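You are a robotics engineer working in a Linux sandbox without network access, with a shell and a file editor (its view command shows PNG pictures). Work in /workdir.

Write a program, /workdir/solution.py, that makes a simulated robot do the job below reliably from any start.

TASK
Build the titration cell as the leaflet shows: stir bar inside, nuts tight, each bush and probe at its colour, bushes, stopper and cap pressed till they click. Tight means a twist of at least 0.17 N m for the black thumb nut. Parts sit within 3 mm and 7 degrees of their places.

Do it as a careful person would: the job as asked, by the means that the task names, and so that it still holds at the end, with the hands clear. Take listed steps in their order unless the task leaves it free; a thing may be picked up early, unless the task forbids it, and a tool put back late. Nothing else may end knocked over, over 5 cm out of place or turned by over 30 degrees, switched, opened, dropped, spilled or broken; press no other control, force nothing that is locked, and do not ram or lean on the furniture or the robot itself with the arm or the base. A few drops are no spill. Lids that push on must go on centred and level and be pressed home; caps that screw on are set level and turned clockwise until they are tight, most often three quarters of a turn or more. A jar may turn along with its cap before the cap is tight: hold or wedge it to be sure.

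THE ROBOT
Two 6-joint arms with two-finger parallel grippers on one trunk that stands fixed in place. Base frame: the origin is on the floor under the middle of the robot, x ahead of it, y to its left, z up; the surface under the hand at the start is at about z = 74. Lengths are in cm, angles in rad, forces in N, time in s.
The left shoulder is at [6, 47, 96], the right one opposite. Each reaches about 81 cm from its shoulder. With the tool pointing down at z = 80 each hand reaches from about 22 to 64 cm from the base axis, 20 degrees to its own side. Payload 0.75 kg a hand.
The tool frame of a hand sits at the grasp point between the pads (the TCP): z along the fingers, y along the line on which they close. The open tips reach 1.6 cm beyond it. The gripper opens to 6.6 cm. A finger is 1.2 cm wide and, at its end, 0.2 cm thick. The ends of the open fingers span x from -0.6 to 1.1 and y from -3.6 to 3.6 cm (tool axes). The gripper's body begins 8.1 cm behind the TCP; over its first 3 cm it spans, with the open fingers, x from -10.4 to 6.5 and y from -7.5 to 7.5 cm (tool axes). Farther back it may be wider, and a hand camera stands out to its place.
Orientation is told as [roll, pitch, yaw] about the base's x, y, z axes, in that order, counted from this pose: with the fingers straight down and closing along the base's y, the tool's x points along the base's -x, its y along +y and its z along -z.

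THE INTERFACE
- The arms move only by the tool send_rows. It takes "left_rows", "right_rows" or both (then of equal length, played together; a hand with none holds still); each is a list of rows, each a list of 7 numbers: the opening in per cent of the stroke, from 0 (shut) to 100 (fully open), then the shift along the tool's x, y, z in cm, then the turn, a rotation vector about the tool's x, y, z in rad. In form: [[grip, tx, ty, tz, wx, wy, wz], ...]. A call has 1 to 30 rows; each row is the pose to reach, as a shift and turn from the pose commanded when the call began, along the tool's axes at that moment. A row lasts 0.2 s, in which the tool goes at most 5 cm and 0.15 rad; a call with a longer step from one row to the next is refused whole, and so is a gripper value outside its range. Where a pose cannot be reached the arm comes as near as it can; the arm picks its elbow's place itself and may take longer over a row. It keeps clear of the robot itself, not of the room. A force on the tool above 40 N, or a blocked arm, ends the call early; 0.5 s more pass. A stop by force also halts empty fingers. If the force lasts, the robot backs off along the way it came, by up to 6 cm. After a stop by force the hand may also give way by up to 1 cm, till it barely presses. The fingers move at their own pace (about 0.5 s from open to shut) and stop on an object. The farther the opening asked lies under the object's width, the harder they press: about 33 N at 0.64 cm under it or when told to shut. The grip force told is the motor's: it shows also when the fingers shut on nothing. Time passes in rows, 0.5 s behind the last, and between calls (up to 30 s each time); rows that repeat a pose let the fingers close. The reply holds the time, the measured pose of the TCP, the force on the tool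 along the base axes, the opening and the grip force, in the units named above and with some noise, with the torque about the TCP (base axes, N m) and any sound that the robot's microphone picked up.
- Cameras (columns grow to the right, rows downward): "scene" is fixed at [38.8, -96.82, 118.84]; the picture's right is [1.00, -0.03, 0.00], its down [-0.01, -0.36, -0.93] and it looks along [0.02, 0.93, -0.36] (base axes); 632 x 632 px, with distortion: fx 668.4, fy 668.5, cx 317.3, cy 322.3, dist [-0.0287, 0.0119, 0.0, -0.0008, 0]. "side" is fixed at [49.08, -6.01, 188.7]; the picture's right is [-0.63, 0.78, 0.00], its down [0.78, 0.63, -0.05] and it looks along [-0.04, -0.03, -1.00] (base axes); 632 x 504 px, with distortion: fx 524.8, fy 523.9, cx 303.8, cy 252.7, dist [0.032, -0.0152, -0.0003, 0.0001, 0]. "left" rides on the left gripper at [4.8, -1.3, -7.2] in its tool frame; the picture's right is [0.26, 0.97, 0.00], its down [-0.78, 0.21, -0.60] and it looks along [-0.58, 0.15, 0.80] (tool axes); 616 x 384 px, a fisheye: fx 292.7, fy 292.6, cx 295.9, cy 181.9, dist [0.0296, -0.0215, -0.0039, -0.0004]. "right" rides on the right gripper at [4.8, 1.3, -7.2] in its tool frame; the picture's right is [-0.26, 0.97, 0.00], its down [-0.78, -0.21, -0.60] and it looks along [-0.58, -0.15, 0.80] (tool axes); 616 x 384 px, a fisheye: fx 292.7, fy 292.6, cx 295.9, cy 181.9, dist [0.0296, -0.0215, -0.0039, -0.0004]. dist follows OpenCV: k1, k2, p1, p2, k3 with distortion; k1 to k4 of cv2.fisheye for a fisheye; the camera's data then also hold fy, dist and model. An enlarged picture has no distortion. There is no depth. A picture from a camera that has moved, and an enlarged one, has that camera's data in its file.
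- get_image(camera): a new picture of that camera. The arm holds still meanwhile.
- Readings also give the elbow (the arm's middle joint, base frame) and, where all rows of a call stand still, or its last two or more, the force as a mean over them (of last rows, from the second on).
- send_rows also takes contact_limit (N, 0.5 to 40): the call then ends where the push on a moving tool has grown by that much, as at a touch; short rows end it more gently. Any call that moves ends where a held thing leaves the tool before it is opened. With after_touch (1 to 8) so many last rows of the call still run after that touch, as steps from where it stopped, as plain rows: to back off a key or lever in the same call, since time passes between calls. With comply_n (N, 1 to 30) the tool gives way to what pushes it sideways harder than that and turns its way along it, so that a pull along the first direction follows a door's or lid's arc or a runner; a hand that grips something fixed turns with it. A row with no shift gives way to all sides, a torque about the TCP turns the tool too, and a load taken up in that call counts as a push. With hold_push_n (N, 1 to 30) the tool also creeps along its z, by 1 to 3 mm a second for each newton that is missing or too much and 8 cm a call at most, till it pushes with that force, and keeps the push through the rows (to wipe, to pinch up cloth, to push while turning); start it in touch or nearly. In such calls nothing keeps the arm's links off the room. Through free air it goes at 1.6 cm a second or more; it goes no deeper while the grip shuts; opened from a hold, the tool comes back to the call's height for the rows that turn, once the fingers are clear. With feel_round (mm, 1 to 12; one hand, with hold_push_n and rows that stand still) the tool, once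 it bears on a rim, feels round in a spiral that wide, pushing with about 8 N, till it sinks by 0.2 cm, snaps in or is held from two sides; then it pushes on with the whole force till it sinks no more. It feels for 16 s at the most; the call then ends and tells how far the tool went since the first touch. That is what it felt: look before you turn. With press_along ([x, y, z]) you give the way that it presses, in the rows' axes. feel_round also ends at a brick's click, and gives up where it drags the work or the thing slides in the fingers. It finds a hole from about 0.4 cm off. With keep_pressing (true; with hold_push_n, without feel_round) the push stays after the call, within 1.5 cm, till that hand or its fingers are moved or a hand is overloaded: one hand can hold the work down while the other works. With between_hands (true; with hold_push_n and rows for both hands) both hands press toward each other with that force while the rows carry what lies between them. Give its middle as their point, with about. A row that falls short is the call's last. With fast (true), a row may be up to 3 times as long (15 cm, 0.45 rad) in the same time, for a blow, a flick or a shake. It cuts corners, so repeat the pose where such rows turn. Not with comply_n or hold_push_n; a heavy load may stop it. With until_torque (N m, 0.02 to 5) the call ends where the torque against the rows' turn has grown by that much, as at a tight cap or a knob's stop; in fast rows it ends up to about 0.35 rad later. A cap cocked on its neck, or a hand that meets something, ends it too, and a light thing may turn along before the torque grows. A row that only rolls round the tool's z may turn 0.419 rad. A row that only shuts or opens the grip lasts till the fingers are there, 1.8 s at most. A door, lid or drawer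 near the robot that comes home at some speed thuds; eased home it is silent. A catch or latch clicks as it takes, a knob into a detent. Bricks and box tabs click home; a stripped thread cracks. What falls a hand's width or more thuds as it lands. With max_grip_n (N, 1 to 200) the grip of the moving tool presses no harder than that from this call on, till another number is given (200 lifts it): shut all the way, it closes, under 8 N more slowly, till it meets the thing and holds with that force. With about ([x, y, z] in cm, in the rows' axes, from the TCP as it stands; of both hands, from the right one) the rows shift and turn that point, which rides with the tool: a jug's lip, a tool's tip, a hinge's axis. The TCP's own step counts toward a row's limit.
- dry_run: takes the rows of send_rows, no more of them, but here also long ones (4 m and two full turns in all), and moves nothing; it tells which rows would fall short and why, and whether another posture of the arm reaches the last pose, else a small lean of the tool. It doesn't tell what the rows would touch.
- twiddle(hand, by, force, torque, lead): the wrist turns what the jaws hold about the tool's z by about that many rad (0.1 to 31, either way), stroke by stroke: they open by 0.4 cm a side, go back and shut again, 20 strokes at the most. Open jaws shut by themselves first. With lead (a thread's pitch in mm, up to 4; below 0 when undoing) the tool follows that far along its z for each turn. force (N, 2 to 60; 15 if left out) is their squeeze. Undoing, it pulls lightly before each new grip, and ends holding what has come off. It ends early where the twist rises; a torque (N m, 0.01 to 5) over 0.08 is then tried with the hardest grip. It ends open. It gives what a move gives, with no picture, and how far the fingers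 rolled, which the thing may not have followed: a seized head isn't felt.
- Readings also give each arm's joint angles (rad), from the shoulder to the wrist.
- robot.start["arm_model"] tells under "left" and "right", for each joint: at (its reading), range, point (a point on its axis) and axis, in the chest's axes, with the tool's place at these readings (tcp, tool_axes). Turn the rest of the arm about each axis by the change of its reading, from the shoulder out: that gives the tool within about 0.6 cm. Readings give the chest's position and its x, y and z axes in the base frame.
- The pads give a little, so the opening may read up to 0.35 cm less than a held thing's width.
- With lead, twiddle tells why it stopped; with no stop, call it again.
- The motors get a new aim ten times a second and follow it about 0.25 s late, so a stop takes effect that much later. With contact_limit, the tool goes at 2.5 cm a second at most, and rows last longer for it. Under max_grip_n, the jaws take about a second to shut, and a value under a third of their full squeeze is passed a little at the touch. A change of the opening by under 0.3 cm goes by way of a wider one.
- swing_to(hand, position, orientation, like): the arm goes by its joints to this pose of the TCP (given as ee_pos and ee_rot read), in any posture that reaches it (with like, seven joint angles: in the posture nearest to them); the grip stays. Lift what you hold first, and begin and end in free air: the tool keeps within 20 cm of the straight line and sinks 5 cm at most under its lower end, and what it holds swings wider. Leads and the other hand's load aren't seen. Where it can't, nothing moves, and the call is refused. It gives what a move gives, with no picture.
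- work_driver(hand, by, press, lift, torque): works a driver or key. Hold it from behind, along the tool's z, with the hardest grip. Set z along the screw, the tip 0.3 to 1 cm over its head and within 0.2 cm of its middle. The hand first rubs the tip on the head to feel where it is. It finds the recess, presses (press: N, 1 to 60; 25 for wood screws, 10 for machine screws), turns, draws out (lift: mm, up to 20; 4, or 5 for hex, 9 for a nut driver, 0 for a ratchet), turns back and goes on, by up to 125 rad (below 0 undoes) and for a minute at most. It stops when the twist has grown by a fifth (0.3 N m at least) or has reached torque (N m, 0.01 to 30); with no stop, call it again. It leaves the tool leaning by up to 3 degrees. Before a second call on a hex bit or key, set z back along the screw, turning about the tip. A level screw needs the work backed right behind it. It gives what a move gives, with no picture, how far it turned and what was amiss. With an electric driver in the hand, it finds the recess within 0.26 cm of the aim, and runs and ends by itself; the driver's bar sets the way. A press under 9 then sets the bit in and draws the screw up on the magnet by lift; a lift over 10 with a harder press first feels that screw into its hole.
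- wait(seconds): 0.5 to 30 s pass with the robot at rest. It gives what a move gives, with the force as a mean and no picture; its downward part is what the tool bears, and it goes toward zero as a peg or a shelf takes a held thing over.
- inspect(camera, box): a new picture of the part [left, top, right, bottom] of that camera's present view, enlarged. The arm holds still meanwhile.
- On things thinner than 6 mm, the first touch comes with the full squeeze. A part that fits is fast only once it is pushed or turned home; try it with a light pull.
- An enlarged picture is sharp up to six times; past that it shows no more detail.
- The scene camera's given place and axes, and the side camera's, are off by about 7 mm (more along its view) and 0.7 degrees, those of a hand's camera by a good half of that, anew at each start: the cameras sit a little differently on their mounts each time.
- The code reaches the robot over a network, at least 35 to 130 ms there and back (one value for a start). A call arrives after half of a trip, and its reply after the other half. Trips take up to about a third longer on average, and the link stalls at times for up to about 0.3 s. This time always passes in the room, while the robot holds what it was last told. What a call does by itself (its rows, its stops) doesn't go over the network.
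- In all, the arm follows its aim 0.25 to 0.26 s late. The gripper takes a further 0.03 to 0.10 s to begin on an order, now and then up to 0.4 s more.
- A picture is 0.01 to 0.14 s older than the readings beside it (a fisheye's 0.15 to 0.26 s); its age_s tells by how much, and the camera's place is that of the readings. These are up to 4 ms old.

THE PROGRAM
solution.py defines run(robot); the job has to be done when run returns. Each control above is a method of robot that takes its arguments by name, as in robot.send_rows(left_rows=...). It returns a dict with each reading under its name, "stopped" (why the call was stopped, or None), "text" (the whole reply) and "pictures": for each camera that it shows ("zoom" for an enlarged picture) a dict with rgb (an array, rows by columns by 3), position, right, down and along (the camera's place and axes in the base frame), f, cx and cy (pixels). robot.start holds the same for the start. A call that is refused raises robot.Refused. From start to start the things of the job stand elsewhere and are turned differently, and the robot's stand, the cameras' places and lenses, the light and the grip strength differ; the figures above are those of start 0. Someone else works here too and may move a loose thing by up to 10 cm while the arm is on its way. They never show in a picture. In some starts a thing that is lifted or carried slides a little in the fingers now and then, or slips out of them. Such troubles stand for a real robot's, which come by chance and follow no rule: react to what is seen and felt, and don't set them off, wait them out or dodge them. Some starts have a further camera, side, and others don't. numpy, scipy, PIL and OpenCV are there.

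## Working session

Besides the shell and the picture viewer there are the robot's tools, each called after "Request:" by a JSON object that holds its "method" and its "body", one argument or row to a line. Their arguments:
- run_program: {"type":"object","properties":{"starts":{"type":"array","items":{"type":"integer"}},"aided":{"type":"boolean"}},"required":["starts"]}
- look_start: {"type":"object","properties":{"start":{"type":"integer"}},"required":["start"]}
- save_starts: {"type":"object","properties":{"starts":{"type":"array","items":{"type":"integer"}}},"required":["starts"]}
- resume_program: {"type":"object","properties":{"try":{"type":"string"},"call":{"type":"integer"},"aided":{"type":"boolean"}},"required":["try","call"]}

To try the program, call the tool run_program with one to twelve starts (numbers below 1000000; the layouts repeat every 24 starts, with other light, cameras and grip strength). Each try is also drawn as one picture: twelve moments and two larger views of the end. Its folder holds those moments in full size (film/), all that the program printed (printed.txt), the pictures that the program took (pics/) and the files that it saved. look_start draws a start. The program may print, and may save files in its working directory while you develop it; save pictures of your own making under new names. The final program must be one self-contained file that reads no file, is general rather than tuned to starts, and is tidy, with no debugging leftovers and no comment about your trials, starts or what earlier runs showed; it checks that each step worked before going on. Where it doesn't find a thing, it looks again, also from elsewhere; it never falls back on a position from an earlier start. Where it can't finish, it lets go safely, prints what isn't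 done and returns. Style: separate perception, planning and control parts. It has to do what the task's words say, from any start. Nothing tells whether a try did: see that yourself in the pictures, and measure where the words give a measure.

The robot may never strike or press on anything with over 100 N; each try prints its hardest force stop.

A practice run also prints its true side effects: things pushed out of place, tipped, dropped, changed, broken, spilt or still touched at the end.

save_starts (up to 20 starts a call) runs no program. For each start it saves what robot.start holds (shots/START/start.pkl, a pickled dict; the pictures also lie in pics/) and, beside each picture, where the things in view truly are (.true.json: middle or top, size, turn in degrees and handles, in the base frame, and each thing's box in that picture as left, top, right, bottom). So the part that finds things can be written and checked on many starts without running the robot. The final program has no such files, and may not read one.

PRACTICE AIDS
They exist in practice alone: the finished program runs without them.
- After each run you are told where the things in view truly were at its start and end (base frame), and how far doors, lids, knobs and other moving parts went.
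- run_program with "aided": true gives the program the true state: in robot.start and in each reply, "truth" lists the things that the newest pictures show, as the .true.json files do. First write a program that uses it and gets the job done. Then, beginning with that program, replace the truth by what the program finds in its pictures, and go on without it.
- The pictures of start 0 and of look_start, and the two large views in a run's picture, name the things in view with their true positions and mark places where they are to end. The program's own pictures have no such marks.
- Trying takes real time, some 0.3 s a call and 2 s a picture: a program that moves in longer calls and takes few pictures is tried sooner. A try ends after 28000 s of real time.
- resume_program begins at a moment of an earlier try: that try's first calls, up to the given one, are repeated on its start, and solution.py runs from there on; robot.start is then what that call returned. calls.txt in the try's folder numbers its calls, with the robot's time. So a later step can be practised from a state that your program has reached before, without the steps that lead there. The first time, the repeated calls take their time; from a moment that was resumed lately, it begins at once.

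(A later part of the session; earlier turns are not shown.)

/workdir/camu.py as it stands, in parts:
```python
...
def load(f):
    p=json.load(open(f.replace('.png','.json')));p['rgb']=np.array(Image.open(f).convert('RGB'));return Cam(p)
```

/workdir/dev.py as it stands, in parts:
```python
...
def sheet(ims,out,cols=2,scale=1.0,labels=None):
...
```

```bash
cd /workdir; cat src/b_things.py; cat src/c_vision.py
```

```text
# ======================================================================================
# The things of the job, and the gripper
# ======================================================================================

TABLE = 74.0

LIGHT = np.full(3, 1 / 3)
DARK = -LIGHT
EITHER = np.full(3, 9.0)
SLATE = np.array([-0.7, -1.3, 2.0])
HUE = {"red": np.array([1.0, -0.5, -0.5]), "green": np.array([-0.8, 1.0, -0.2]),
       "blue": np.array([-0.8, -0.2, 1.0]), "yellow": np.array([0.5, 0.5, -1.0]),
       "orange": np.array([1.0, 0.0, -1.0]), "purple": np.array([1.0, -2.0, 1.0])}

# The cell and its lid: x runs to the rear, y to the left; the origin lies under the middle.
STUDS = np.array([[1.4, 7.8], [1.4, -7.8]])
PORTS = {colour: 3.3 * rot_z(k * 2 * np.pi / 5)[:2, 0]
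         for k, colour in enumerate(["blue", "orange", "green", "red", "yellow"])}
PLATE_TOP, VESSEL_FLOOR, POST_TOP, STUD_TOP = 3.4, 3.8, 10.0, 12.15
LID_TOP, BOSS_TOP = 1.0, 3.0
SPIGOT, BUSH_TOP, STEM = 1.0, 2.2, 1.2
RACK_TOP = 6.8


def cell_shape():
    shape = Shape(0.4)
    shape.prism(rectangle(6.52, 9.53), PLATE_TOP - 0.4, PLATE_TOP, SLATE, rims=(ORIGIN, None))
    shape.prism(rectangle(6.15, 9.12), 0.0, PLATE_TOP - 0.4, ORIGIN, rims=(DARK, None))
    shape.lathe([(5.6, PLATE_TOP), (5.6, PLATE_TOP + 1.02)], DARK, solid=False)
    shape.solids.append(slab(circle(5.6, 32), PLATE_TOP, VESSEL_FLOOR))
    shape.rim(5.0, POST_TOP + 0.03, (0, 1), (1, 0), LIGHT, LIGHT)
    shape.paint(4.63, POST_TOP + 0.03, DARK)
    inner, outer = circle(4.63, 16), circle(5.1, 16)
    shape.glass = [slab(np.vstack([inner[[k - 1, k]], outer[[k - 1, k]]]), PLATE_TOP, POST_TOP)
                   for k in range(16)]
    shape.spacing = 0.25
    for at in STUDS:
        shape.lathe([(0.635, PLATE_TOP), (0.635, POST_TOP)], EITHER, at, top=LIGHT)
        shape.lathe([(0.3, POST_TOP), (0.3, STUD_TOP)], EITHER, at, ends=(False, True))
    return shape.finished()


def lid_shape():
    shape = Shape(0.3)
    rim = outline(np.vstack([circle(5.4, 72), *(circle(1.3, 24, at) for at in STUDS)]))
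    shape.prism(rim, 0.0, LID_TOP, LIGHT, top=LIGHT)
    shape.spacing = 0.2
    for colour, at in PORTS.items():
        shape.paint(1.32, LID_TOP, HUE[colour], at)
        shape.paint(1.02, LID_TOP, -HUE[colour], at)
    shape.lathe([(0.9, LID_TOP), (0.9, BOSS_TOP)], EITHER, top=LIGHT, ends=(False, True))
    return shape.finished()


def stack(*sections):
    """A turned part; each section is a profile with its contrast."""
    shape = Shape(0.15)
    for k, (profile, look) in enumerate(sections):
        below = sections[k - 1][0][-1][0] if k else 0.0
        above = sections[k + 1][0][0][0] if k + 1 < len(sections) else 0.0
        shape.lathe(profile, look, top=LIGHT, ends=(below < profile[0][0], above < profile[-1][0]))
    return shape.finished()


def rod(radius, z0, z1):
    return [(radius, z0), (radius, z1)]


def laid(shape):
    """How a turned part lies on its side: on the face of its hull under its middle."""
    corners = shape.hull.corners
    side = np.c_[np.hypot(corners[:, 0], corners[:, 1]), corners[:, 2]]
    planes = ConvexHull(np.vstack([side, side * [-1, 1]])).equations
    planes = planes[planes[:, 0] > 0.9]
    bulk = np.array([ConvexHull(solid.corners).volume for solid in shape.solids])
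    weight = bulk @ [solid.middle[2] for solid in shape.solids] / bulk.sum()
    out, along, offset = planes[np.argmax(planes[:, 1] * weight + planes[:, 2])]
    return Pose([0, 0, -offset], rot_y(np.pi / 2 + np.arctan2(along, out)))


@dataclass(eq=False)
class Kind:
    """A sort of part. Its origin is the middle of the end that goes in first; z is its axis."""
    shape: Shape
    colour: str
    band: tuple                 # the stretch of its axis along which the fingers may hold it
    width: float                # its width there
    entry: float = 0.0          # its way from the first touch to its seat
    sides: int = 0              # how many turns about its axis look alike; 0 for a round part
    clicks: bool = False
    stands: bool = True         # whether it can stand on the table
    rests: dict = field(default_factory=dict)

    def __post_init__(self):
        self.length = self.shape.hull.corners[:, 2].max()
        self.mark = UP * np.mean(self.band)
        if self.stands:
            self.rests["upright"] = Pose()
        if self.sides != 1:
            self.rests["lying"] = laid(self.shape)
        if self.stands and self.sides != 1:
            self.rests["overturned"] = Pose(UP * self.length, rot_y(np.pi))


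def bush_kind(colour):
    shape = stack((rod(0.76, 0, SPIGOT), HUE[colour]), (rod(0.975, SPIGOT, BUSH_TOP), HUE[colour]))
    return Kind(shape, colour, (SPIGOT, BUSH_TOP), 1.95, SPIGOT, clicks=True)


def probe_kind(colour, shaft, shaft_radius, radius, body, pin_radius, sides=0):
    top = shaft + body
    shape = stack((rod(shaft_radius, 0, shaft), EITHER))
    if sides:
        shape.prism(circle(radius, sides), shaft, top - 0.1, HUE[colour])
    else:
        shape.lathe([(radius, shaft), (radius, top - 0.15), (radius - 0.15, top)], HUE[colour])
    shape.lathe(rod(pin_radius, top, top + 1.0), EITHER, ends=(False, True)).finished()
    width = 2 * radius * (np.cos(np.pi / sides) if sides else 1.0)
    return Kind(shape, colour, (shaft, top - 0.15), width, shaft, sides, stands=False,
                rests={"racked": Pose(UP * (RACK_TOP - shaft))})


def tube_kind(shaft=3.2):
    shape = stack((rod(0.5, 0, shaft), EITHER), (rod(0.8, shaft, shaft + 0.8), HUE["orange"]))
    shape.lathe(rod(0.7, shaft + 0.8, shaft + 3.5), HUE["orange"], ends=(False, False), solid=False)
    shape.rim(0.8, shaft + 4.2, (0, 1), (1, 0), EITHER)
    shape.solids.append(slab(circle(0.8, 16), shaft + 0.8, shaft + 4.2))
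    return Kind(shape.finished(), "orange", (shaft, shaft + 4.0), 1.6, shaft, stands=False,
                rests={"racked": Pose(UP * (RACK_TOP - shaft))})


CELL = cell_shape()
BLOCK = Shape(0.2).prism(rectangle(2.0, 2.0, rounding=0.3), 0.0, 2.2, EITHER, top=EITHER)
BLOCK.paint(0.5, 2.2, DARK).finished()
LID = Kind(lid_shape(), "white", (LID_TOP, BOSS_TOP), 1.8, STUD_TOP - POST_TOP, sides=1)
BAR = Kind(stack(([(0.3, 0), (0.45, 0.2), (0.45, 3.2), (0.3, 3.4)], LIGHT)), "white", (0.3, 3.1), 0.9,
           stands=False)
NUT = Kind(stack((rod(0.72, 0, 0.3), DARK), (rod(1.25, 0.3, 1.5), DARK)), "black", (0.3, 1.5), 2.5,
           STUD_TOP - POST_TOP - LID_TOP)
STOPPER = Kind(stack((rod(0.5, 0, STEM), HUE["purple"]),
                     ([(0.8, STEM), (0.8, 2.8), (0.6, 3.0)], HUE["purple"])),
               "purple", (STEM, 2.8), 1.6, STEM, clicks=True)
CAP = Kind(stack((rod(1.1, 0, 1.3), HUE["orange"])), "orange", (0.0, 1.3), 2.2, 1.0, clicks=True)
BUSHES = {colour: bush_kind(colour) for colour in PORTS}
PROBES = {"blue": probe_kind("blue", 6.2, 0.5, 0.75, 3.2, 0.45),
          "yellow": probe_kind("yellow", 6.2, 0.3, 0.7, 2.4, 0.3),
          "green": probe_kind("green", 6.2, 0.4, 0.7, 2.4, 0.3),
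          "red": probe_kind("red", 5.8, 0.3, 0.75, 2.4, 0.3, sides=6),
          "orange": tube_kind()}


class Part(Body):
    """A loose part, and the seat on another body where it belongs."""

    def __init__(self, name, kind, host, seat):
        super().__init__(name, kind.shape)
        self.kind, self.host, self.seat = kind, host, Pose(seat)
        self.fitted = False

    @property
    def home(self):
        return self.host.pose @ self.seat


def parts_list(cell):
    """The parts, grouped by the leaflet's steps and in their order."""
    bar = Part("stir bar", BAR, cell, UP * VESSEL_FLOOR)
    lid = Part("lid", LID, cell, UP * POST_TOP)
    nuts = [Part(f"{side} thumb nut", NUT, cell, [*at, POST_TOP + LID_TOP])
            for side, at in zip(("left", "right"), STUDS)]
    bushes = {colour: Part(f"{colour} bush", kind, lid, [*PORTS[colour], LID_TOP - SPIGOT])
              for colour, kind in BUSHES.items()}
    stopper = Part("stopper", STOPPER, lid, UP * (BOSS_TOP - STEM))
    probes = {colour: Part(f"{colour} probe", kind, bushes[colour], UP * (BUSH_TOP - kind.entry))
              for colour, kind in PROBES.items()}
    cap = Part("cap", CAP, probes["orange"], UP * (PROBES["orange"].length - CAP.entry))
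    return [[bar], [lid], nuts, list(bushes.values()), [stopper], list(probes.values()), [cap]]


# The gripper, in tool axes.
STROKE = 6.6
FINGERTIP = np.array([0.38, 0.0, 1.63])
FINGER_TIP = np.array([[0.87, 0.22], [-0.11, 0.22], [-0.11, 0.0], [0.87, 0.0]])
FINGER_BASE = np.array([[1.8, 2.5], [-1.67, 2.5], [-1.67, 0.38], [1.8, 0.38]])
FINGER_BASE_Z = -3.3
PALM = Shape(solids=[slab(rectangle(3.4, 7.5), -11.1, -8.1),
                     slab(rectangle(1.8, 2.5, (4.8, 0)), -10.0, -7.0),
                     slab(rectangle(2.7, 2.3, (-7.7, 0)), -12.5, -8.1),
                     slab(rectangle(4.5, 3.3, (-2.0, 0)), -15.0, -10.0),
                     slab(circle(3.6, 8), -22.5, -11.0)], halo=0.5)
FOREARM = Shape(solids=[slab(circle(3.4, 8), -2.0, 31.0)], halo=0.5)


@lru_cache(maxsize=None)
def finger_shape(width):
    """Both fingers, open by width."""
    shape = Shape(0.12, halo=0.1)
    for side in (1, -1):
        base, tip = (((corners + [0, width / 2]) * [1, side])[::side]
                     for corners in (FINGER_BASE, FINGER_TIP))
        shape.loft(at_height(base, FINGER_BASE_Z), at_height(tip, FINGERTIP[2]), DARK,
                   rims=(ORIGIN, None))
        shape.solids.append(Solid([(sign * x, side * (y + width / 2), z) for sign in (-1, 1)
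                                   for x, y1, z in ((1.9, 2.5, FINGER_BASE_Z), (2.9, 3.0, -4.6),
                                                    (2.9, 3.0, -5.6), (2.2, 3.0, -8.1))
                                   for y in (0.3, y1)]))
    shape.edges = shape.edges[shape.edges[:, 0, 2] > -1.8]
    return shape.finished()
# ======================================================================================
# Perception: pictures, and fitting shapes to their edges
# ======================================================================================

FISHEYE_RIM = 1.05
FAINTEST_STEP, CLEAR_STEP = 3.0, 16.0
# For each colour: the middle and half width of its hues in degrees, and its least saturation.
HUE_RANGES = {"red": (-1, 11, 0.42), "orange": (24, 13, 0.3), "yellow": (51, 13, 0.4),
              "green": (135, 25, 0.25), "blue": (222, 14, 0.42), "purple": (293, 25, 0.18)}


def lens_forward(model, dist, rays):
    """Rays in a camera's axes to distorted coordinates at unit focal length."""
    if model == "fisheye":
        across = np.hypot(rays[..., 0], rays[..., 1]) + 1e-12
        angle = np.minimum(np.arctan2(across, rays[..., 2]), 1.35)
        bent = angle * np.polyval([*dist[::-1], 1.0], angle ** 2)
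        return rays[..., :2] * (bent / across)[..., None]
    xy = rays[..., :2] / np.maximum(rays[..., 2:], 1e-3)
    if dist is None:
        return xy
    k1, k2, p1, p2, k3 = dist
    x, y = xy[..., 0], xy[..., 1]
    r2 = np.minimum(x * x + y * y, 2.0)
    gain = 1 + r2 * (k1 + r2 * (k2 + r2 * k3))
    return np.stack([x * gain + 2 * p1 * x * y + p2 * (r2 + 2 * x * x),
                     y * gain + p1 * (r2 + 2 * y * y) + 2 * p2 * x * y], -1)


class View:
    """A picture with its lens. told is the camera's pose by the robot, pose the best known."""

    def __init__(self, picture):
        axes = np.array([picture[k] for k in ("right", "down", "along")], float).T
        self.told = Pose(picture["position"], Rotation.from_matrix(axes).as_matrix())
        self.pose = self.told
        self.focal = np.array([picture["f"], picture.get("fy", picture["f"])], float)
        self.centre = np.array([picture["cx"], picture["cy"]], float)
        self.model = picture.get("model")
        self.dist = None if picture.get("dist") is None else np.array(picture["dist"], float)
        self.rgb = np.asarray(picture["rgb"], np.float32)
        self.size = np.array(self.rgb.shape[1::-1])
        self.blurs = {}

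    def blurred(self, sigma):
        if sigma not in self.blurs:
            self.blurs[sigma] = cv2.GaussianBlur(self.rgb, (0, 0), sigma)
        return self.blurs[sigma]

    @cached_property
    def masks(self):
        """For each colour, the pixels that have it."""
        value, low = self.rgb.max(-1), self.rgb.min(-1)
        plain = (low > 50) & (value < 245) & (low > 0.78 * value)
        grey = np.median(self.rgb[plain], axis=0) if plain.any() else np.full(3, 128.0)
        balanced = (self.blurred(0.6) / grey).astype(np.float32)
        hue, saturation, value = cv2.split(cv2.cvtColor(balanced, cv2.COLOR_RGB2HSV))
        masks = {colour: (np.abs((hue - middle + 180) % 360 - 180) < half)
                 & (saturation > least) & (value > 0.2)
                 for colour, (middle, half, least) in HUE_RANGES.items()}
        coarse = np.clip(np.where(value < 0.6, 1.0, value)[::4, ::4] * 100, 0, 255)
        around = cv2.resize(cv2.medianBlur(coarse.astype(np.uint8), 31), tuple(self.size)) / 100
        masks["black"] = (value < 0.72 * around) & (saturation < 0.3)
        masks["white"] = (value > 1.1 * around) & (saturation < 0.15)
        return masks

    def blobs(self, colour):
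        """The middles of the patches of a colour, and their areas in pixels."""
        _, _, stats, middles = cv2.connectedComponentsWithStats(self.masks[colour].astype(np.uint8))
        large = np.flatnonzero(stats[1:, cv2.CC_STAT_AREA] >= 8) + 1
        return middles[large], stats[large, cv2.CC_STAT_AREA]

    def project(self, points):
        rays = (np.asarray(points) - self.pose.p) @ self.pose.R
        return lens_forward(self.model, self.dist, rays) * self.focal + self.centre

    def rays(self, pixels):
        """Directions, in base axes, along which these pixels look."""
        bent = (np.asarray(pixels, float) - self.centre) / self.focal
        ideal = bent.copy()
        for _ in range(12):
            if self.model == "fisheye":
                angle = np.linalg.norm(ideal, axis=-1, keepdims=True) + 1e-12
                rays = np.concatenate([ideal * np.sin(angle) / angle, np.cos(angle)], -1)
            else:
                rays = np.concatenate([ideal, np.ones_like(ideal[..., :1])], -1)
            ideal = ideal + bent - lens_forward(self.model, self.dist, rays)
        return unit(rays) @ self.pose.R.T

    def on_level(self, pixels, z):
        rays = self.rays(pixels)
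        return self.pose.p + rays * (z - self.pose.p[2]) / np.minimum(rays[..., 2:], -1e-3)

    def contains(self, pixels, margin=3.0):
        inside = ((pixels > margin) & (pixels < self.size - 1 - margin)).all(-1)
        if self.model == "fisheye":
            inside &= np.linalg.norm((pixels - self.centre) / self.focal, axis=-1) < FISHEYE_RIM
        return inside

    def shows(self, points, covers):
        """Which of the points are in the picture and behind none of the covers."""
        shown = self.contains(self.project(points))
        for cover in covers:
            if shown.any():
                shown[shown] = ~cover.hides(self.pose.p, points[shown], cover.shape.halo)
        return shown

    def scale(self, points):
        """Pixels per cm at these points."""
        return self.focal[0] / np.linalg.norm(np.asarray(points) - self.pose.p, axis=-1)

    def slopes(self, points):
        """Pixels, and how they change as the points move: n x 2 and n x 2 x 3."""
        pixels = self.project(points)
        moved = self.project(points[:, None] + 1e-4 * np.eye(3))
        return pixels, (moved - pixels[:, None]).transpose(0, 2, 1) / 1e-4

    def sample(self, pixels, sigma=0.6):
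        flat = np.asarray(pixels, np.float32).reshape(-1, pixels.shape[-2], 2)
        colours = cv2.remap(self.blurred(sigma), flat, None, cv2.INTER_LINEAR,
                            borderMode=cv2.BORDER_REPLICATE)
        return colours.reshape(*pixels.shape[:-1], 3)


class Edges:
    """The edges that a body should show in a view, and where the picture has them."""

    def __init__(self, view, body, covers, most=500):
        self.view, self.body = view, body
        point, tangent, first, second, look, crease = body.shape.edges.transpose(1, 0, 2)
        toward = unit(body.pose.inverse()(view.pose.p) - point)
        facing = (first * toward).sum(1), (second * toward).sum(1)
        is_outline = (facing[0] > 0) != (facing[1] > 0)
        is_crease = (facing[0] > 0.08) & (facing[1] > 0.08)
        contrast = np.where(is_outline[:, None], look, crease * is_crease[:, None])
        outward = np.where(is_outline[:, None], first + second, second - first)
        keep = np.flatnonzero(np.abs(contrast).sum(1) > 0)
        keep = keep[~body.hides(view.pose.p, body.pose(point[keep]), -0.03)]
        keep = keep[view.shows(body.pose(point[keep]), [c for c in covers if c.name != body.name])]
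        keep = keep[::len(keep) // most + 1]
        self.index, self.local, self.contrast = keep, point[keep], contrast[keep]
        self.pixels, slopes = view.slopes(body.pose(self.local))
        along = unit(np.einsum("nij,nj->ni", slopes, tangent[keep] @ body.pose.R.T))
        across = along[:, ::-1] * [1, -1]
        side = np.einsum("ni,nij,nj->n", across, slopes, outward[keep] @ body.pose.R.T)
        self.along, self.across = along, across * np.sign(side)[:, None]
        self.found = self.pixels.copy()
        self.weight, self.offset = np.zeros((2, len(keep)))

    def __len__(self):
        return len(self.local)

    def steps(self, colour_steps):
        """How strongly colour steps (outside to inside) agree with the expected contrast."""
        contrast = self.contrast.reshape(len(self), *[1] * (colour_steps.ndim - 2), 3)
        either = np.linalg.norm(colour_steps, axis=-1) * 0.5
        return np.where(contrast[..., 0] == EITHER[0], either, (colour_steps * contrast).sum(-1))

    def search(self, reach):
        """Looks for each edge up to reach pixels to either side of where it should be."""
        if not len(self):
            return self
        pitch = 0.5 if reach < 6 else 1.0
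        half = int(reach / pitch) + 3
        offsets = np.arange(-half, half + 1) * pitch
        line = self.pixels[:, None] + self.across[:, None] * offsets[:, None]
        sigma = 0.6 if reach < 6 else 1.0
        colours = sum(self.view.sample(line + s * self.along[:, None], sigma)
                      for s in (-1.2, 0.0, 1.2)) / 3
        span = round(1 / pitch)
        strength = self.steps(colours[:, :-2 * span] - colours[:, 2 * span:])
        offsets = offsets[span:-span]
        inner = strength[:, 1:-1]
        peak = (inner >= strength[:, :-2]) & (inner > strength[:, 2:]) & (inner > FAINTEST_STEP)
        merit = peak * np.sqrt(np.clip(inner, 0, 90)) * np.exp(-(offsets[1:-1] / reach) ** 2)
        rows, best = np.arange(len(self)), merit.argmax(1)
        a, b, c = (strength[rows, best + k] for k in range(3))
        fraction = np.clip(0.5 * (a - c) / np.minimum(a - 2 * b + c, -1e-6), -0.5, 0.5)
        self.offset = offsets[best + 1] + fraction * pitch
        self.found = self.pixels + self.across * self.offset[:, None]
        self.weight = (merit[rows, best] > 0) * np.clip(b / CLEAR_STEP, 0.0, 1.0)
        return self

    def hits(self):
        """Which of the edges the picture shows just where they should be."""
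        tolerance = 0.9 + 0.02 * self.view.scale(self.body.middle)
        self.search(tolerance + 1.0)
        return (self.weight > 0) & (np.abs(self.offset) < tolerance)

    def score(self, pixels, sigma):
        """How well the edges match at other pixels (n x trials x 2), for each trial."""
        def step(direction):
            reach = direction[:, None] * 1.3 * sigma
            return self.steps(self.view.sample(pixels - reach, sigma)
                              - self.view.sample(pixels + reach, sigma))

        across, along = step(self.across), np.abs(step(self.along))
        match = (across - along * (across > 0)) / (np.abs(across) + along + 0.3 * CLEAR_STEP)
        return (match * self.view.contains(pixels)).sum(0)


class Unknown:
    """A pose to be estimated, shared by some views or bodies, with a Gaussian prior.

    The prior has deviations for shift and turn along axes (base axes by default).
    """

    def __init__(self, holders, deviations, axes=np.eye(3), prior=None):
        self.holders = holders if isinstance(holders, list) else [holders]
        self.prior = self.pose if prior is None else prior
        self.root = np.kron(np.eye(2), axes.T) / np.array(deviations, float)[:, None]
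        self.covariance = np.linalg.inv(self.root.T @ self.root)

    @property
    def pose(self):
        return self.holders[0].pose

    def nudge(self, twist):
        turn, about = rot_exp(twist[3:]), self.pose.p
        for holder in self.holders:
            holder.pose = holder.pose.turned(turn, about).shifted(twist[:3])

    def carries(self, holder):
        return any(holder is h for h in self.holders)


def spread(shift, turn):
    return [*np.broadcast_to(shift, 3), *np.broadcast_to(turn, 3)]


def fit(sightings, unknowns, reach, ties=()):
    """Moves the unknowns till the bodies' edges lie on those in the pictures.

    sightings lists (view, body, covers); reach is the first search range in cm at the body.
    A tie (a, b, expected, spread, axes) holds unknown b near a pose expected in the frame of a.
    """
    count = 6 * len(unknowns)
    for stage in (1.0, 0.5, 0.2, 0.0, 0.0):
        found = []
        for view, body, covers in sightings:
            edges = Edges(view, body, covers)
            if len(edges):
                scale = np.median(view.scale(body.pose(edges.local)))
                pixels = float(np.clip(stage * reach * scale, 2.0 + 0.02 * scale, 40.0))
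                found.append((edges.search(pixels), pixels, 0.7 + 0.008 * scale))
        for _ in range(3):
            normal, pull = np.zeros((count, count)), np.zeros(count)

            def add(rows, misses):
                normal[:] += rows.T @ rows
                pull[:] += rows.T @ misses

            for k, unknown in enumerate(unknowns):
                rows = np.zeros((6, count))
                rows[:, 6 * k:6 * k + 6] = unknown.root
                add(rows, unknown.root @ unknown.pose.twist_to(unknown.prior))
            for tie in ties:
                add(*tie_rows(tie, unknowns))
            for edges, pixels, noise in found:
                add(*edge_rows(edges, unknowns, max(0.5 * noise, 0.2 * pixels), noise))
            step = np.linalg.solve(normal, pull)
            for k, unknown in enumerate(unknowns):
                unknown.nudge(step[6 * k:6 * k + 6])
    covariance = np.linalg.inv(normal)
    for k, unknown in enumerate(unknowns):
        unknown.covariance = covariance[6 * k:6 * k + 6, 6 * k:6 * k + 6]


def edge_rows(edges, unknowns, softness, noise):
    points = edges.body.pose(edges.local)
    pixels, slopes = edges.view.slopes(points)
    miss = ((edges.found - pixels) * edges.across).sum(1)
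    gradient = np.einsum("ni,nij->nj", edges.across, slopes)
    rows = np.zeros((len(edges), 6 * len(unknowns)))
    for k, unknown in enumerate(unknowns):
        sign = unknown.carries(edges.body) - unknown.carries(edges.view)
        if sign:
            rows[:, 6 * k:6 * k + 6] = sign * np.c_[gradient,
                                                    np.cross(points - unknown.pose.p, gradient)]
    root = np.sqrt(edges.weight / (1 + (miss / softness) ** 2)) / max(noise, 2 * softness)
    return rows * root[:, None], miss * root


def tie_rows(tie, unknowns):
    a, b, expected, deviations, axes = tie
    root = np.kron(np.eye(2), (a.pose.R @ axes).T) / np.array(deviations, float)[:, None]
    rows = np.zeros((6, 6 * len(unknowns)))
    i, j = 6 * unknowns.index(a), 6 * unknowns.index(b)
    rows[:, i:i + 6], rows[:, j:j + 6] = -root @ lever(b.pose.p - a.pose.p), root
    return rows, root @ b.pose.twist_to(a.pose @ expected)


def support(sightings, least=12):
    """The share of the expected edges that the pictures show; 0 if too few are in view."""
    hits = np.concatenate([Edges(*sighting).hits() for sighting in sightings] + [[]])
    return float(hits.mean()) if len(hits) >= least else 0.0


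def best_move(sightings, twists, about, grain):
    """Of many small moves of the bodies, the one after which their edges match best.

    The twists turn about a point and lie about grain cm apart at the bodies.
    Returns that twist and the mean score of the edges.
    """
    turns = Rotation.from_rotvec(twists[:, 3:]).as_matrix()
    total, count = np.zeros(len(twists)), 0
    for view, body, covers in sightings:
        edges = Edges(view, body, covers, 120)
        if len(edges):
            sigma = float(np.clip(round(grain * view.scale(body.middle) / 1.5), 1, 6))
            moved = np.einsum("tij,nj->nti", turns, body.pose(edges.local) - about)
            total += edges.score(view.project(moved + about + twists[:, :3]), sigma)
            count += len(edges)
    merit = total * (1 - 0.1 * (twists ** 2).sum(1) / ((twists ** 2).sum(1).max() + 1e-9))
    best = int(np.argmax(merit))
    return twists[best], total[best] / max(count, 40)


def aim_camera(view, bodies, covers, angle):
    """Turns a view's pose, by up to an angle, to where the bodies' edges match best."""
    distance = np.linalg.norm(bodies[0].middle - view.pose.p)
    for size in (angle, angle / 4):
        turns = grid(span(size, size / 8), span(size, size / 8), span(size, size / 4)) @ view.pose.R.T
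        twist, _ = best_move([(view, body, covers) for body in bodies], np.c_[0 * turns, turns],
                             view.pose.p, distance * size / 8)
        view.pose = view.pose.nudged(-twist)
```

```bash
cd /workdir; cat dev.py; cat klib.py; cat t8.py; cat t6.py; cat e1.py | head -150
```

```text
import glob,json,pickle,sys,os
from PIL import Image
ns={}
_src=''.join(open(f).read()+'\n\n' for f in sorted(glob.glob('/workdir/src/*.py')))
open('/workdir/_all.py','w').write(_src)
from _all import *
import _all
np.set_printoptions(precision=2,suppress=True,linewidth=220)
def pic(f):
    p=json.load(open(f.replace('.png','.json')));p['rgb']=np.array(Image.open(f).convert('RGB'));return p
def lv(f): return View(pic(f))
def draw(view,bodies,covers=(),k=2,slack=0.02,flip=False):
    im=cv2.resize(view.rgb.astype(np.uint8),None,fx=k,fy=k,interpolation=cv2.INTER_CUBIC)
    for b in bodies:
        e=Edges(view,b,covers)
        if not len(e): continue
        for p,w in zip(e.pixels,e.hits()):
            c=(0,255,0) if w else (255,0,255)
            q=(p+0.5)*k-0.5
            cv2.circle(im,(int(round(q[0]*16)),int(round(q[1]*16))),14,c,-1,cv2.LINE_AA,4)
    return im[::-1,::-1].copy() if flip else im
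def sheet(ims,out,cols=2,scale=1.0,labels=None):
    W=max(i.shape[1] for i in ims);H=max(i.shape[0] for i in ims);rows=(len(ims)+cols-1)//cols
    M=np.zeros((H*rows,W*cols,3),np.uint8)
    for k,im in enumerate(ims):
        M[k//cols*H:k//cols*H+im.shape[0],k%cols*W:k%cols*W+im.shape[1]]=im
        if labels: cv2.putText(M,str(labels[k]),(k%cols*W+5,k//cols*H+int(18/scale)),0,0.55/scale,(255,255,0),max(1,int(1.5/scale)))
    if scale!=1: M=cv2.resize(M,None,fx=scale,fy=scale,interpolation=cv2.INTER_AREA)
    Image.fromarray(M).save(out)
import numpy as np, time, pickle
from scipy.spatial.transform import Rotation as Rot
R0=np.diag([-1.,1,-1])
def rot_of(rpy): return Rot.from_euler('xyz',rpy).as_matrix()@R0
def rpy_of(R): return Rot.from_matrix(R@R0.T).as_euler('xyz')
def Rz(a): c,s=np.cos(a),np.sin(a);return np.array([[c,-s,0],[s,c,0],[0,0,1.]])
def Ry(a): c,s=np.cos(a),np.sin(a);return np.array([[c,0,s],[0,1,0],[-s,0,c]])
def toolR(az,lean): return Rz(az)@Ry(-lean)@R0
def logR(R): return Rot.from_matrix(R).as_rotvec()
def expR(w): return Rot.from_rotvec(w).as_matrix()
class Kin:
    def __init__(s,start,h):
        s.sh=np.array(start['arm_model'][h]['point'][1])+start['chest position']
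        s.sign=np.array([-1,1,1,-1,1,-1.]) if h=='left' else np.ones(6)
    def frames(s,q):
        R1=Rz(q[0]);R2=R1@Ry(q[1]);R3=R2@Ry(q[2]);R4=R3@Rz(q[3]);R5=R4@Ry(q[4]);R6=R5@Rz(q[5])
        e=s.sh+R2@[5.955,0,30];w=e+R3@[0,0,30];t=w+R6@[0,0,19.975]
        return [s.sh,s.sh,e,w,w,w],[R1[:,2],R2[:,1],R3[:,1],R4[:,2],R5[:,1],R6[:,2]],t,R6
    def fk(s,q): return s.frames(q)[2:]
    def jac(s,q):
        P,A,t,R=s.frames(q)
        return np.array([[*np.cross(a,t-p),*a] for p,a in zip(P,A)]).T
    def ik(s,p,R,near=None):
        w=p-R[:,2]*19.975-s.sh;q0=np.arctan2(w[1],w[0]);r=np.hypot(w[0],w[1]);d=np.hypot(r,w[2])
        L1=np.hypot(5.955,30);off=np.arctan2(5.955,30)
        c=(d*d-L1*L1-900)/(60*L1)
        if abs(c)>1: return None
        b=np.arccos(c);q1=np.arctan2(r,w[2])-np.arctan2(30*np.sin(b),L1+30*c)-off;q2=b+off
        M=(Rz(q0)@Ry(q1+q2)).T@R
        q4=np.arccos(np.clip(M[2,2],-1,1));q3=np.arctan2(M[1,2],M[0,2]);q5=np.arctan2(M[2,1],-M[2,0])
        wrap=lambda a:(a+np.pi)%(2*np.pi)-np.pi
        A=np.array([q0,q1,q2,q3,q4,q5]);B=np.array([q0,q1,q2,wrap(q3+np.pi),-q4,wrap(q5+np.pi)])
        if near is None: near=np.zeros(6)
        return min((A,B),key=lambda q:np.abs(q-near)[3:].sum())
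    def read(s,j): return np.array(j)[[0,1,3,4,5,6]]*s.sign
    def like(s,q): q=q*s.sign;return [float(x) for x in (q[0],q[1],0,*q[2:])]
class X:
    def __init__(s,robot):
        s.r=robot; s.st=dict(robot.start); s.grip={'left':100,'right':100}; s.log=[]
        s.kin={h:Kin(robot.start,h) for h in ('left','right')}
        s.cmd={h:s.pose(h) for h in ('left','right')}
        s.n=0
    def upd(s,r,tag=''):
        s.n+=1
        for k,v in r.items():
            if k!='pictures': s.st[k]=v
        s.log.append((s.n,tag,{k:v for k,v in s.st.items() if k not in('pictures','arm_model')},dict(s.cmd),{c:{k:v for k,v in p.items() if k!='rgb'} for c,p in r.get('pictures',{}).items()}))
        return r
    def pose(s,h): return np.array(s.st[h+'_ee_pos']),rot_of(s.st[h+'_ee_rot'])
    def q(s,h): return s.kin[h].read(s.st[h+'_joint angles'])
    def send(s,h,poses,grip=None,tag='rows',**kw):
        if grip is not None: s.grip[h]=grip
        p0,Ra=s.cmd[h]
        rows=[[float(x) for x in (s.grip[h],*(Ra.T@(p-p0)),*logR(Ra.T@R))] for p,R in poses]
        r=s.r.send_rows(**{h+'_rows':rows},**kw);s.cmd[h]=poses[-1]
        return s.upd(r,tag)
    def go(s,h,p,R=None,step=3,hold=0,**kw):
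        p0,Ra=s.cmd[h];p=np.array(p,float)
        if R is None: R=Ra
        w=logR(Ra.T@R);n=max(1,int(np.ceil(max(np.linalg.norm(p-p0)/step,np.linalg.norm(w)/0.12))))
        return s.send(h,[(p0+(p-p0)*k/n,Ra@expR(w*k/n)) for k in range(1,n+1)]+[(p,R)]*hold,**kw)
    def swing(s,h,p,R):
        p=np.array(p,float);q=s.kin[h].ik(p,R)
        r=s.r.swing_to(hand=h,position=[float(v) for v in p],orientation=[float(v) for v in rpy_of(R)],like=s.kin[h].like(q));s.cmd[h]=(p,R)
        return s.upd(r,'swing')
    def pic(s,h,tag='pic'): return s.upd(s.r.get_image(camera=h),tag)
    def show(s,h,tag=''):
        print(s.n,tag,'t',s.st['time'],s.st[h+'_ee_pos'],s.st[h+'_ee_rot'],'F',s.st[h+'_ft_force'],s.st[h+'_wrist_torque'],'w',s.st[h+'_gripper_width'],s.st[h+'_gripper_force'],s.st['stopped'])
    def save(s): pickle.dump(s.log,open('log.pkl','wb'))
from dev import *
import time
def search_cell(view,covers):
    cell=Body('cell',CELL);found=[]
    shifts=grid(span(4,0.5),span(4,0.5),[0],[0],[0],span(0.3,0.15))
    for x,y in grid(np.arange(34,75,8),np.arange(-28,29,8)):
        cell.pose=Pose([x,y,TABLE])
        tw,sc=best_move([(view,cell,covers)],shifts,cell.pose.p,0.5);found.append((sc,cell.pose.nudged(tw)))
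    out=[]
    for sc,pose in sorted(found,key=lambda f:-f[0])[:5]:
        cell.pose=pose
        fit([(view,cell,covers)],[Unknown(cell,spread(2,TURN))],0.8);fit([(view,cell,covers)],[Unknown(cell,spread(2,TURN))],0.4)
        out.append((support([(view,cell,covers)]),sc,cell.pose))
    return sorted(out,key=lambda o:-o[0])

R0=np.diag([-1.,1,-1])
def toolpose(s,h): return Pose(s[h+'_ee_pos'],Rotation.from_euler('xyz',s[h+'_ee_rot']).as_matrix()@R0)
C={}
for i in range(int(sys.argv[1]),24,2):
    S=pickle.load(open(f'shots/{i}/start.pkl','rb'));line=[]
    for cam in ('scene','left','right'):
        v=View(S['pictures'][cam]);cov=[] if cam=='scene' else [Body('f',finger_shape(6.6),toolpose(S,cam))]
        TURN=[0.015,0.015,0.2] if cam=='scene' else [0.07,0.07,0.2]
        o=search_cell(v,cov);line.append(f"{cam} {o[0][0]:.2f}/{o[0][1]:.2f} next {o[-1][0]:.2f}/{o[-1][1]:.2f} {o[0][2].p.round(0)}")
        if cam=='scene': C[i]=o[0][2].p
    print(i,*line,sep=' | ')
from dev import *
import klib
from scipy.optimize import least_squares
R0=np.diag([-1.,1,-1])
def toolpose(s,h): return Pose(s[h+'_ee_pos'],Rotation.from_euler('xyz',s[h+'_ee_rot']).as_matrix()@R0)
def grav(K,q):
    P,A,t,R=K.frames(q);e,w=P[2],P[3]
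    ms=[(0.8,(P[1]+e)/2,2),(0.6,(e+w)/2,4),(0.9,w+R[:,2]*6.5+R[:,0]*-0.5,6)]
    return np.array([sum(np.cross(c-P[j],[0,0,-9.81*m])@A[j] for m,c,n in ms if j<n)/100 for j in range(6)])
M={}
for st in (0,1,2,5):
    rec=[r for r in pickle.load(open(f't4_{st}.pkl','rb')) if r['sup'][0]>0.66];S=pickle.load(open(f'shots/{st}/start.pkl','rb'))
    K={h:klib.Kin(S,h) for h in('left','right')}
    for r in rec:
        h=r['h'];r['T']=toolpose(r['s'],h);r['q']=K[h].ik(r['T'].p,r['T'].R,K[h].read(r['s'][h+'_joint angles']))
        r['mount']=r['T'].inverse()@lv(r['f']).told;r['g']=grav(K[h],r['q'])
        r['J']=K[h].jac(r['q']);r['qc']=K[h].ik(*r['cmd'][h],r['q'])
    def pred(x,r):
        o=0 if r['h']=='left' else 18;p=x[o:o+18]
        q=r['q']+p[:6]+p[12:18]*r['g']
        cam=Pose(*K[r['h']].fk(q))@r['mount']@Pose(p[6:9],rot_exp(p[9:12]))
        b=Pose(r['bp'],r['bR']);m=x[36:40] if r['body']=='*cell' else x[40:44]
        b2=Pose(b.p+m[:3],rot_z(m[3])@b.R)
        return cam,b2@b.inverse()@Pose(r['p'],r['R'])
    pri=np.r_[np.tile(np.r_[[0.06]*6,[0.4]*3,[0.008]*3,[float(sys.argv[1])]*6],2),2,2,0.2,0.1,0.04,0.04,0.01,0.005]
    def res(x):
        out=[x/pri]
        for r in rec:
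            cam,me=pred(x,r);J=r['J'].copy();J[:3]+=np.cross(J[3:].T,cam.p-r['T'].p).T
            C=r['C']*4+J@np.diag([0.002,0.002,0.003,0.006,0.006,0.006])**2@J.T
            r['e']=cam.twist_to(me);r['dq']=np.linalg.solve(J,r['e'])
            out.append(np.linalg.solve(np.linalg.cholesky(C),r['e'])*(1 if r['tag']=='view' else 0.3))
        return np.concatenate(out)
    x=least_squares(res,np.zeros(44),x_scale=pri,loss='soft_l1').x;res(x)
    print('start',st,'cell',x[36:39],np.degrees(x[39]).round(1),'lid',x[40:44])
    for h,o in (('left',0),('right',18)):
        print(h,'off mrad',(x[o:o+6]*1e3).round(0),'mount',x[o+6:o+9],(x[o+9:o+12]*1e3).round(0),'comp',(x[o+12:o+18]*1e3).round(1))
        M[st,h]=x[o:o+18]
        for tag in ('view',):
            E=np.array([r['e'] for r in rec if r['h']==h and r['tag']==tag]);D=np.array([r['dq'] for r in rec if r['h']==h and r['tag']==tag])
            print('   ',tag,'sd',E.std(0)[:3],np.degrees(E.std(0)[3:]),'dq sd',(D.std(0)*1e3).round(1))
        if st==-1:
          for r in rec:
            if r['h']==h: print('      ',r['tag'],(r['dq']*1e3).round(0),'cmd-q',((r['qc']-r['q'])*1e3).round(0),'g',r['g'][3:].round(2))
pickle.dump(M,open('mounts.pkl','wb'))
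def run(robot):
    x=X(robot)
    try: go(robot,x)
    finally: x.save()
def go(robot,x):
    h='right';K=x.kin[h]
    x.go('left',x.cmd['left'][0]+[0,5,3]);x.swing('left',[30,35,104],toolR(-0.3,0))
    x.grip[h]=0
    p=np.array([50,-8,100.]);R=toolR(0.72,0.65);q=K.ik(p,R);x.swing(h,p,R)
    s=np.array([6,18,14,10,10,10])*1e-3
    x.upd(robot.wait(seconds=2),'wait')
    for u in list(np.arange(0.25,2.1,0.25))+['w','w']+list(np.arange(1.75,-2.1,-0.25))+['w','w']+[-1,'w','w']:
        if u=='w': x.upd(robot.wait(seconds=2),'wait')
        else: x.send(h,[K.fk(q+s*u)],tag='ramp')
    for k in range(4):
        sg=(-1)**k
        x.send(h,[K.fk(q+s*sg*3)]*2,tag='away',fast=True)
        x.send(h,[K.fk(q+s*a*(-1)**(i+k//2)) for i,a in enumerate(np.linspace(1.6,0.3,14)) for _ in range(2)]+[K.fk(q)],tag='dither',fast=True)
    for k in range(4):
        sg=(-1)**k
        x.send(h,[K.fk(q+s*sg*3)]*2,tag='away',fast=True)
        x.send(h,[K.fk(q+s*sg*a) for a in np.linspace(3,0,2 if k<2 else 12)],tag='back',fast=True)
    print(robot.dry_run(right_rows=[[0,0,0,50,0,0,0]])['text'])
    # press on the table
    p=np.array([40,-38,80.]);R=toolR(0.25,0.5);x.swing(h,p+[0,0,8],R);x.go(h,p)
    r=x.go(h,p+[0,0,-7],step=0.5,contact_limit=4);print(r['text'])
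    print(robot.dry_run(right_rows=[[0,0,0,50,0,0,0]])['text'])
    x.cmd[h]=x.pose(h)
    x.send(h,[x.cmd[h]]*3,tag='still')
    x.go(h,x.cmd[h][0]+[0,0,3],hold=2,tag='up')
    p0=x.pose(h)[0];x.swing(h,p0+[0,0,2],R)
    z=p0[2]+2
    for k in range(14):
        z-=0.5;x.go(h,[*p0[:2],z],tag='down')
    q=K.ik(*x.cmd[h]);J=K.jac(q);kp=np.array([43,265,227,10.4,37,10.4])
    for F in (2,4,6,8,10,12,14,16,20,16,12,8,4,0):
        dq=J[:3].T@[0,0,-F/100]/kp
        r=x.send(h,[K.fk(q+dq)]*3,tag='press')
        if r['stopped']: print(F,r['text']);break
    x.go(h,x.cmd[h][0]+[0,0,5],tag='up')
    x.save()
```

View /workdir/start0/pics/000_scene.png

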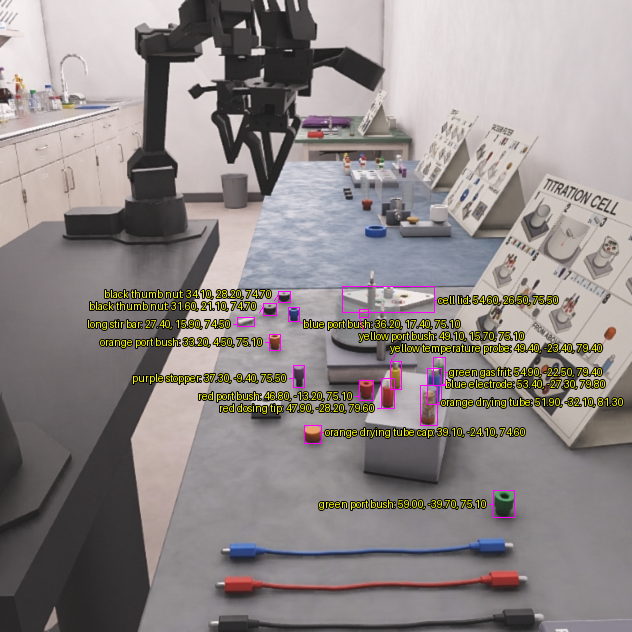

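```bash
cd /workdir; ls runs; ls runs/* | head -60; ls start0 start0/pics; cat tab.py; python3 -c "
import json
d=json.load(open('shots/0/pics/'+[f for f in __import__('os').listdir('shots/0/pics') if 'scene' in f and 'true' in f][0]))
print(json.dumps(d)[:6000])"
```

```text
003_start4
004_start0
006_start0
006_start1
006_start2
006_start5
007_start0
007_start5
008_start0
runs/003_start4:
calls.txt
film.png
printed.txt
solution.py

runs/004_start0:
calls.txt
film.png
log.pkl
printed.txt
solution.py

runs/006_start0:
calls.txt
film.png
log.pkl
printed.txt
solution.py

runs/006_start1:
calls.txt
film.png
log.pkl
printed.txt
solution.py

runs/006_start2:
calls.txt
film.png
log.pkl
printed.txt
solution.py

runs/006_start5:
calls.txt
film.png
log.pkl
printed.txt
solution.py

runs/007_start0:
calls.txt
film.png
printed.txt
solution.py

runs/007_start5:
calls.txt
film.png
printed.txt
solution.py

runs/008_start0:
calls.txt
film.png
log.pkl
printed.txt
solution.py
start0:
pics

start0/pics:
000_left.json
000_left.png
000_right.json
000_right.png
000_scene.json
000_scene.png
000_side.json
000_side.png
import pickle,json,numpy as np,glob
short={'long stir bar':'bar','cell lid':'lid','blue electrode':'Pb','yellow temperature probe':'Py','red dosing tip':'Pr','green gas frit':'Pg','orange drying tube':'Po','black thumb nut':'nut','blue port bush':'Bb','yellow port bush':'By','red port bush':'Br','green port bush':'Bg','orange port bush':'Bo','orange drying tube cap':'cap','purple stopper':'stop'}
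def truth(i):
    T={}
    for f in glob.glob(f'shots/{i}/pics/*.true.json'):
        for t in json.load(open(f))['things']:
            T[(t['name'],tuple(t['centre']))]=t
    return list(T.values())
if __name__=='__main__':
  for i in range(24):
    s=pickle.load(open(f'shots/{i}/start.pkl','rb'))
    am=s['arm_model']
    L=np.array(am['left']['point'][1])+s['chest position'];R=np.array(am['right']['point'][1])+s['chest position']
    T=truth(i)
    print(i,'L',L,'R',R,'n',len(T),'z',T[0]['foot_top_z'][0], s['left_ee_pos'],s['right_ee_pos'], list(s['pictures']))
    print('   ',' '.join(f"{short.get(t['name'],t['name'])}({t['centre'][0]:.0f},{t['centre'][1]:.0f}|{np.hypot(*(np.array(t['centre'])-L)[:2]):.0f},{np.hypot(*(np.array(t['centre'])-R)[:2]):.0f})" for t in sorted(T,key=lambda t:short.get(t['name'],''))))
{"time_s": 0.0, "things": [{"name": "long stir bar", "centre": [27.4, 15.9, 74.5], "size": [3.4, 0.9, 0.9], "yaw": 41.0, "tilt": 0, "foot_top_z": [74.0, 74.9], "box": [237, 317, 254, 326]}, {"name": "cell lid", "centre": [54.6, 26.5, 75.5], "size": [18.2, 10.8, 3.0], "yaw": -7.0, "tilt": 0, "foot_top_z": [74.0, 77.0], "box": [342, 286, 434, 312]}, {"name": "blue electrode", "centre": [53.4, -27.3, 79.8], "size": [1.5, 1.5, 10.4], "yaw": -107.0, "tilt": 0, "foot_top_z": [74.6, 85.0], "box": [427, 368, 441, 404]}, {"name": "yellow temperature probe", "centre": [49.4, -23.4, 79.4], "size": [1.4, 1.4, 9.6], "yaw": -107.0, "tilt": 0, "foot_top_z": [74.6, 84.2], "box": [390, 361, 401, 389]}, {"name": "red dosing tip", "centre": [47.9, -28.2, 79.6], "size": [1.4, 1.4, 9.2], "yaw": -107.0, "tilt": 0, "foot_top_z": [75.0, 84.2], "box": [381, 378, 394, 408]}, {"name": "green gas frit", "centre": [54.9, -22.5, 79.4], "size": [1.4, 1.4, 9.6], "yaw": -107.0, "tilt": 0, "foot_top_z":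 [74.6, 84.2], "box": [433, 357, 445, 385]}, {"name": "orange drying tube", "centre": [51.9, -32.1, 81.3], "size": [1.6, 1.6, 7.4], "yaw": -107.0, "tilt": 0, "foot_top_z": [77.6, 85.0], "box": [420, 385, 437, 425]}, {"name": "black thumb nut", "centre": [34.1, 28.2, 74.7], "size": [2.5, 2.5, 1.5], "yaw": -102.0, "tilt": 0, "foot_top_z": [74.0, 75.5], "box": [278, 291, 290, 302]}, {"name": "black thumb nut", "centre": [31.6, 21.1, 74.7], "size": [2.5, 2.5, 1.5], "yaw": 143.0, "tilt": 0, "foot_top_z": [74.0, 75.5], "box": [263, 303, 276, 315]}, {"name": "blue port bush", "centre": [36.2, 17.4, 75.1], "size": [2.0, 1.9, 2.2], "yaw": -122.0, "tilt": 0, "foot_top_z": [74.0, 76.2], "box": [288, 307, 299, 321]}, {"name": "yellow port bush", "centre": [49.1, 15.7, 75.1], "size": [2.0, 1.9, 2.2], "yaw": -141.0, "tilt": 0, "foot_top_z": [74.0, 76.2], "box": [359, 309, 368, 317]}, {"name": "red port bush", "centre": [46.8, -13.2, 75.1], "size": [2.0, 1.9, 2.2], "yaw": 161.0, "tilt": 0, "foot_top_z": [74.0, 76.2], "box": [359, 380, 373, 400]}, {"name": "green port bush", "centre": [59.0, -39.7, 75.1], "size": [2.0, 1.9, 2.2], "yaw": -51.0, "tilt": 0, "foot_top_z": [74.0, 76.2], "box": [493, 490, 514, 517]}, {"name": "orange port bush", "centre": [33.2, 4.5, 75.1], "size": [2.0, 1.9, 2.2], "yaw": -75.0, "tilt": 0, "foot_top_z": [74.0, 76.2], "box": [269, 334, 280, 350]}, {"name": "orange drying tube cap", "centre": [39.1, -24.1, 74.6], "size": [2.2, 2.2, 1.3], "yaw": 71.0, "tilt": 0, "foot_top_z": [74.0, 75.3], "box": [304, 425, 321, 443]}, {"name": "purple stopper", "centre": [37.3, -9.4, 75.5], "size": [1.6, 1.6, 3.0], "yaw": 72.0, "tilt": 0, "foot_top_z": [74.0, 77.0], "box": [293, 365, 304, 387]}]}
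```

```bash
cd /workdir; export OMP_NUM_THREADS=1; cat > t9.py <<'E'
from dev import *
ims=[];L=[]
for i in list(range(24))+[24,25,48,77,100,1001,5002,77777]:
    S=pickle.load(open(f'shots/{i}/start.pkl','rb'));p=S['pictures']['scene']
    print(i,np.round(p['position']),np.round(p['along'],2),round(p['f']),p['rgb'].shape[:2],end=' | ' if i%2==0 else '\n')
    if i in(1,3,7,11,15,19,77,5002): ims.append(p['rgb']);L.append(i)
sheet(ims,'v/a.png',4,0.6,L)
print(S['text'][:1500])
E
python3 t9.py
```

```text
0 [ 39. -97. 119.] [ 0.02  0.93 -0.36] 668 (632, 632) | 1 [  7. 114. 126.] [ 0.35 -0.89 -0.28] 822 (632, 632)
2 [ 32. -84. 115.] [ 0.18  0.93 -0.31] 602 (632, 632) | 3 [ 21. -95. 108.] [ 0.19  0.95 -0.25] 630 (632, 632)
4 [ -0. -75. 124.] [ 0.57  0.69 -0.44] 734 (632, 632) | 5 [ 22.  80. 122.] [ 0.37 -0.85 -0.38] 614 (632, 632)
6 [  1. -79. 126.] [ 0.48  0.75 -0.46] 619 (632, 632) | 7 [  5. -84. 112.] [ 0.43  0.86 -0.25] 661 (632, 632)
8 [ 18.  83. 119.] [ 0.29 -0.9  -0.34] 694 (632, 632) | 9 [ 19.  81. 124.] [ 0.29 -0.87 -0.4 ] 558 (632, 632)
10 [   5. -130.  115.] [ 0.3   0.93 -0.21] 822 (632, 632) | 11 [  9. -91. 112.] [ 0.35  0.9  -0.28] 657 (632, 632)
12 [ 11.  79. 129.] [ 0.4  -0.8  -0.44] 613 (632, 632) | 13 [ 15. -76. 129.] [ 0.25  0.84 -0.48] 690 (632, 632)
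14 [  2. -95. 116.] [ 0.38  0.87 -0.32] 740 (632, 632) | 15 [ 23.  97. 115.] [ 0.29 -0.91 -0.31] 735 (632, 632)
16 [ 49. -94. 125.] [-0.    0.91 -0.42] 620 (632, 632) | 17 [  4.  73. 128.] [ 0.51 -0.73 -0.45] 729 (632, 632)
18 [ -4. -91. 128.] [ 0.4   0.78 -0.48] 752 (632, 632) | 19 [-31.  51. 113.] [ 0.73 -0.64 -0.23] 729 (632, 632)
20 [ 16. -87. 110.] [ 0.29  0.93 -0.24] 613 (632, 632) | 21 [  -2. -115.  125.] [ 0.36  0.89 -0.29] 822 (632, 632)
22 [ -6. 122. 132.] [ 0.38 -0.87 -0.32] 819 (632, 632) | 23 [ 14. -78. 128.] [ 0.23  0.82 -0.53] 685 (632, 632)
24 [ 22. -98. 109.] [ 0.19  0.95 -0.24] 620 (632, 632) | 25 [ 15. -78. 122.] [ 0.33  0.84 -0.44] 614 (632, 632)
48 [  9. -91. 124.] [ 0.36  0.85 -0.39] 633 (632, 632) | 77 [ 27.  79. 129.] [ 0.31 -0.83 -0.46] 635 (632, 632)
100 [  -2. -112.  134.] [ 0.42  0.83 -0.36] 822 (632, 632) | 1001 [  4. -78. 131.] [ 0.4   0.77 -0.49] 759 (632, 632)
5002 [ 24. -98. 114.] [ 0.22  0.93 -0.3 ] 598 (632, 632) | 77777 [  3. -83. 116.] [ 0.43  0.84 -0.33] 761 (632, 632)
time: 0.0
left_ee_pos: [34.85, 4.93, 103.36]
left_ee_rot: [0.014, 0.01, -0.003]
left_ft_force: [-0.5, 1.2, -1.1]
left_wrist_torque: [-0.05, -0.02, 0.02]
left_gripper_width: 6.59
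left_gripper_force: 0.0
left_joint angles: [0.969, 0.606, 0.0, 0.759, 0.002, 1.792, 0.965]
left_elbow: [18.07, 28.8, 117.61]
right_ee_pos: [29.89, -33.99, 108.0]
right_ee_rot: [-0.007, 0.012, 0.002]
right_ft_force: [-0.3, 0.8, 0.6]
right_wrist_torque: [0.05, -0.06, 0.02]
right_gripper_width: 6.58
right_gripper_force: 0.0
right_joint angles: [0.499, -0.276, 0.0, 1.798, 0.0, 1.635, 0.496]
right_elbow: [3.78, -48.46, 126.53]
chest position: [0.0, 0.01, 95.99]
chest axes: [[1.0, 0.0, 0.0], [0.0, 1.0, 0.0], [0.0, 0.0, 1.0]]
```

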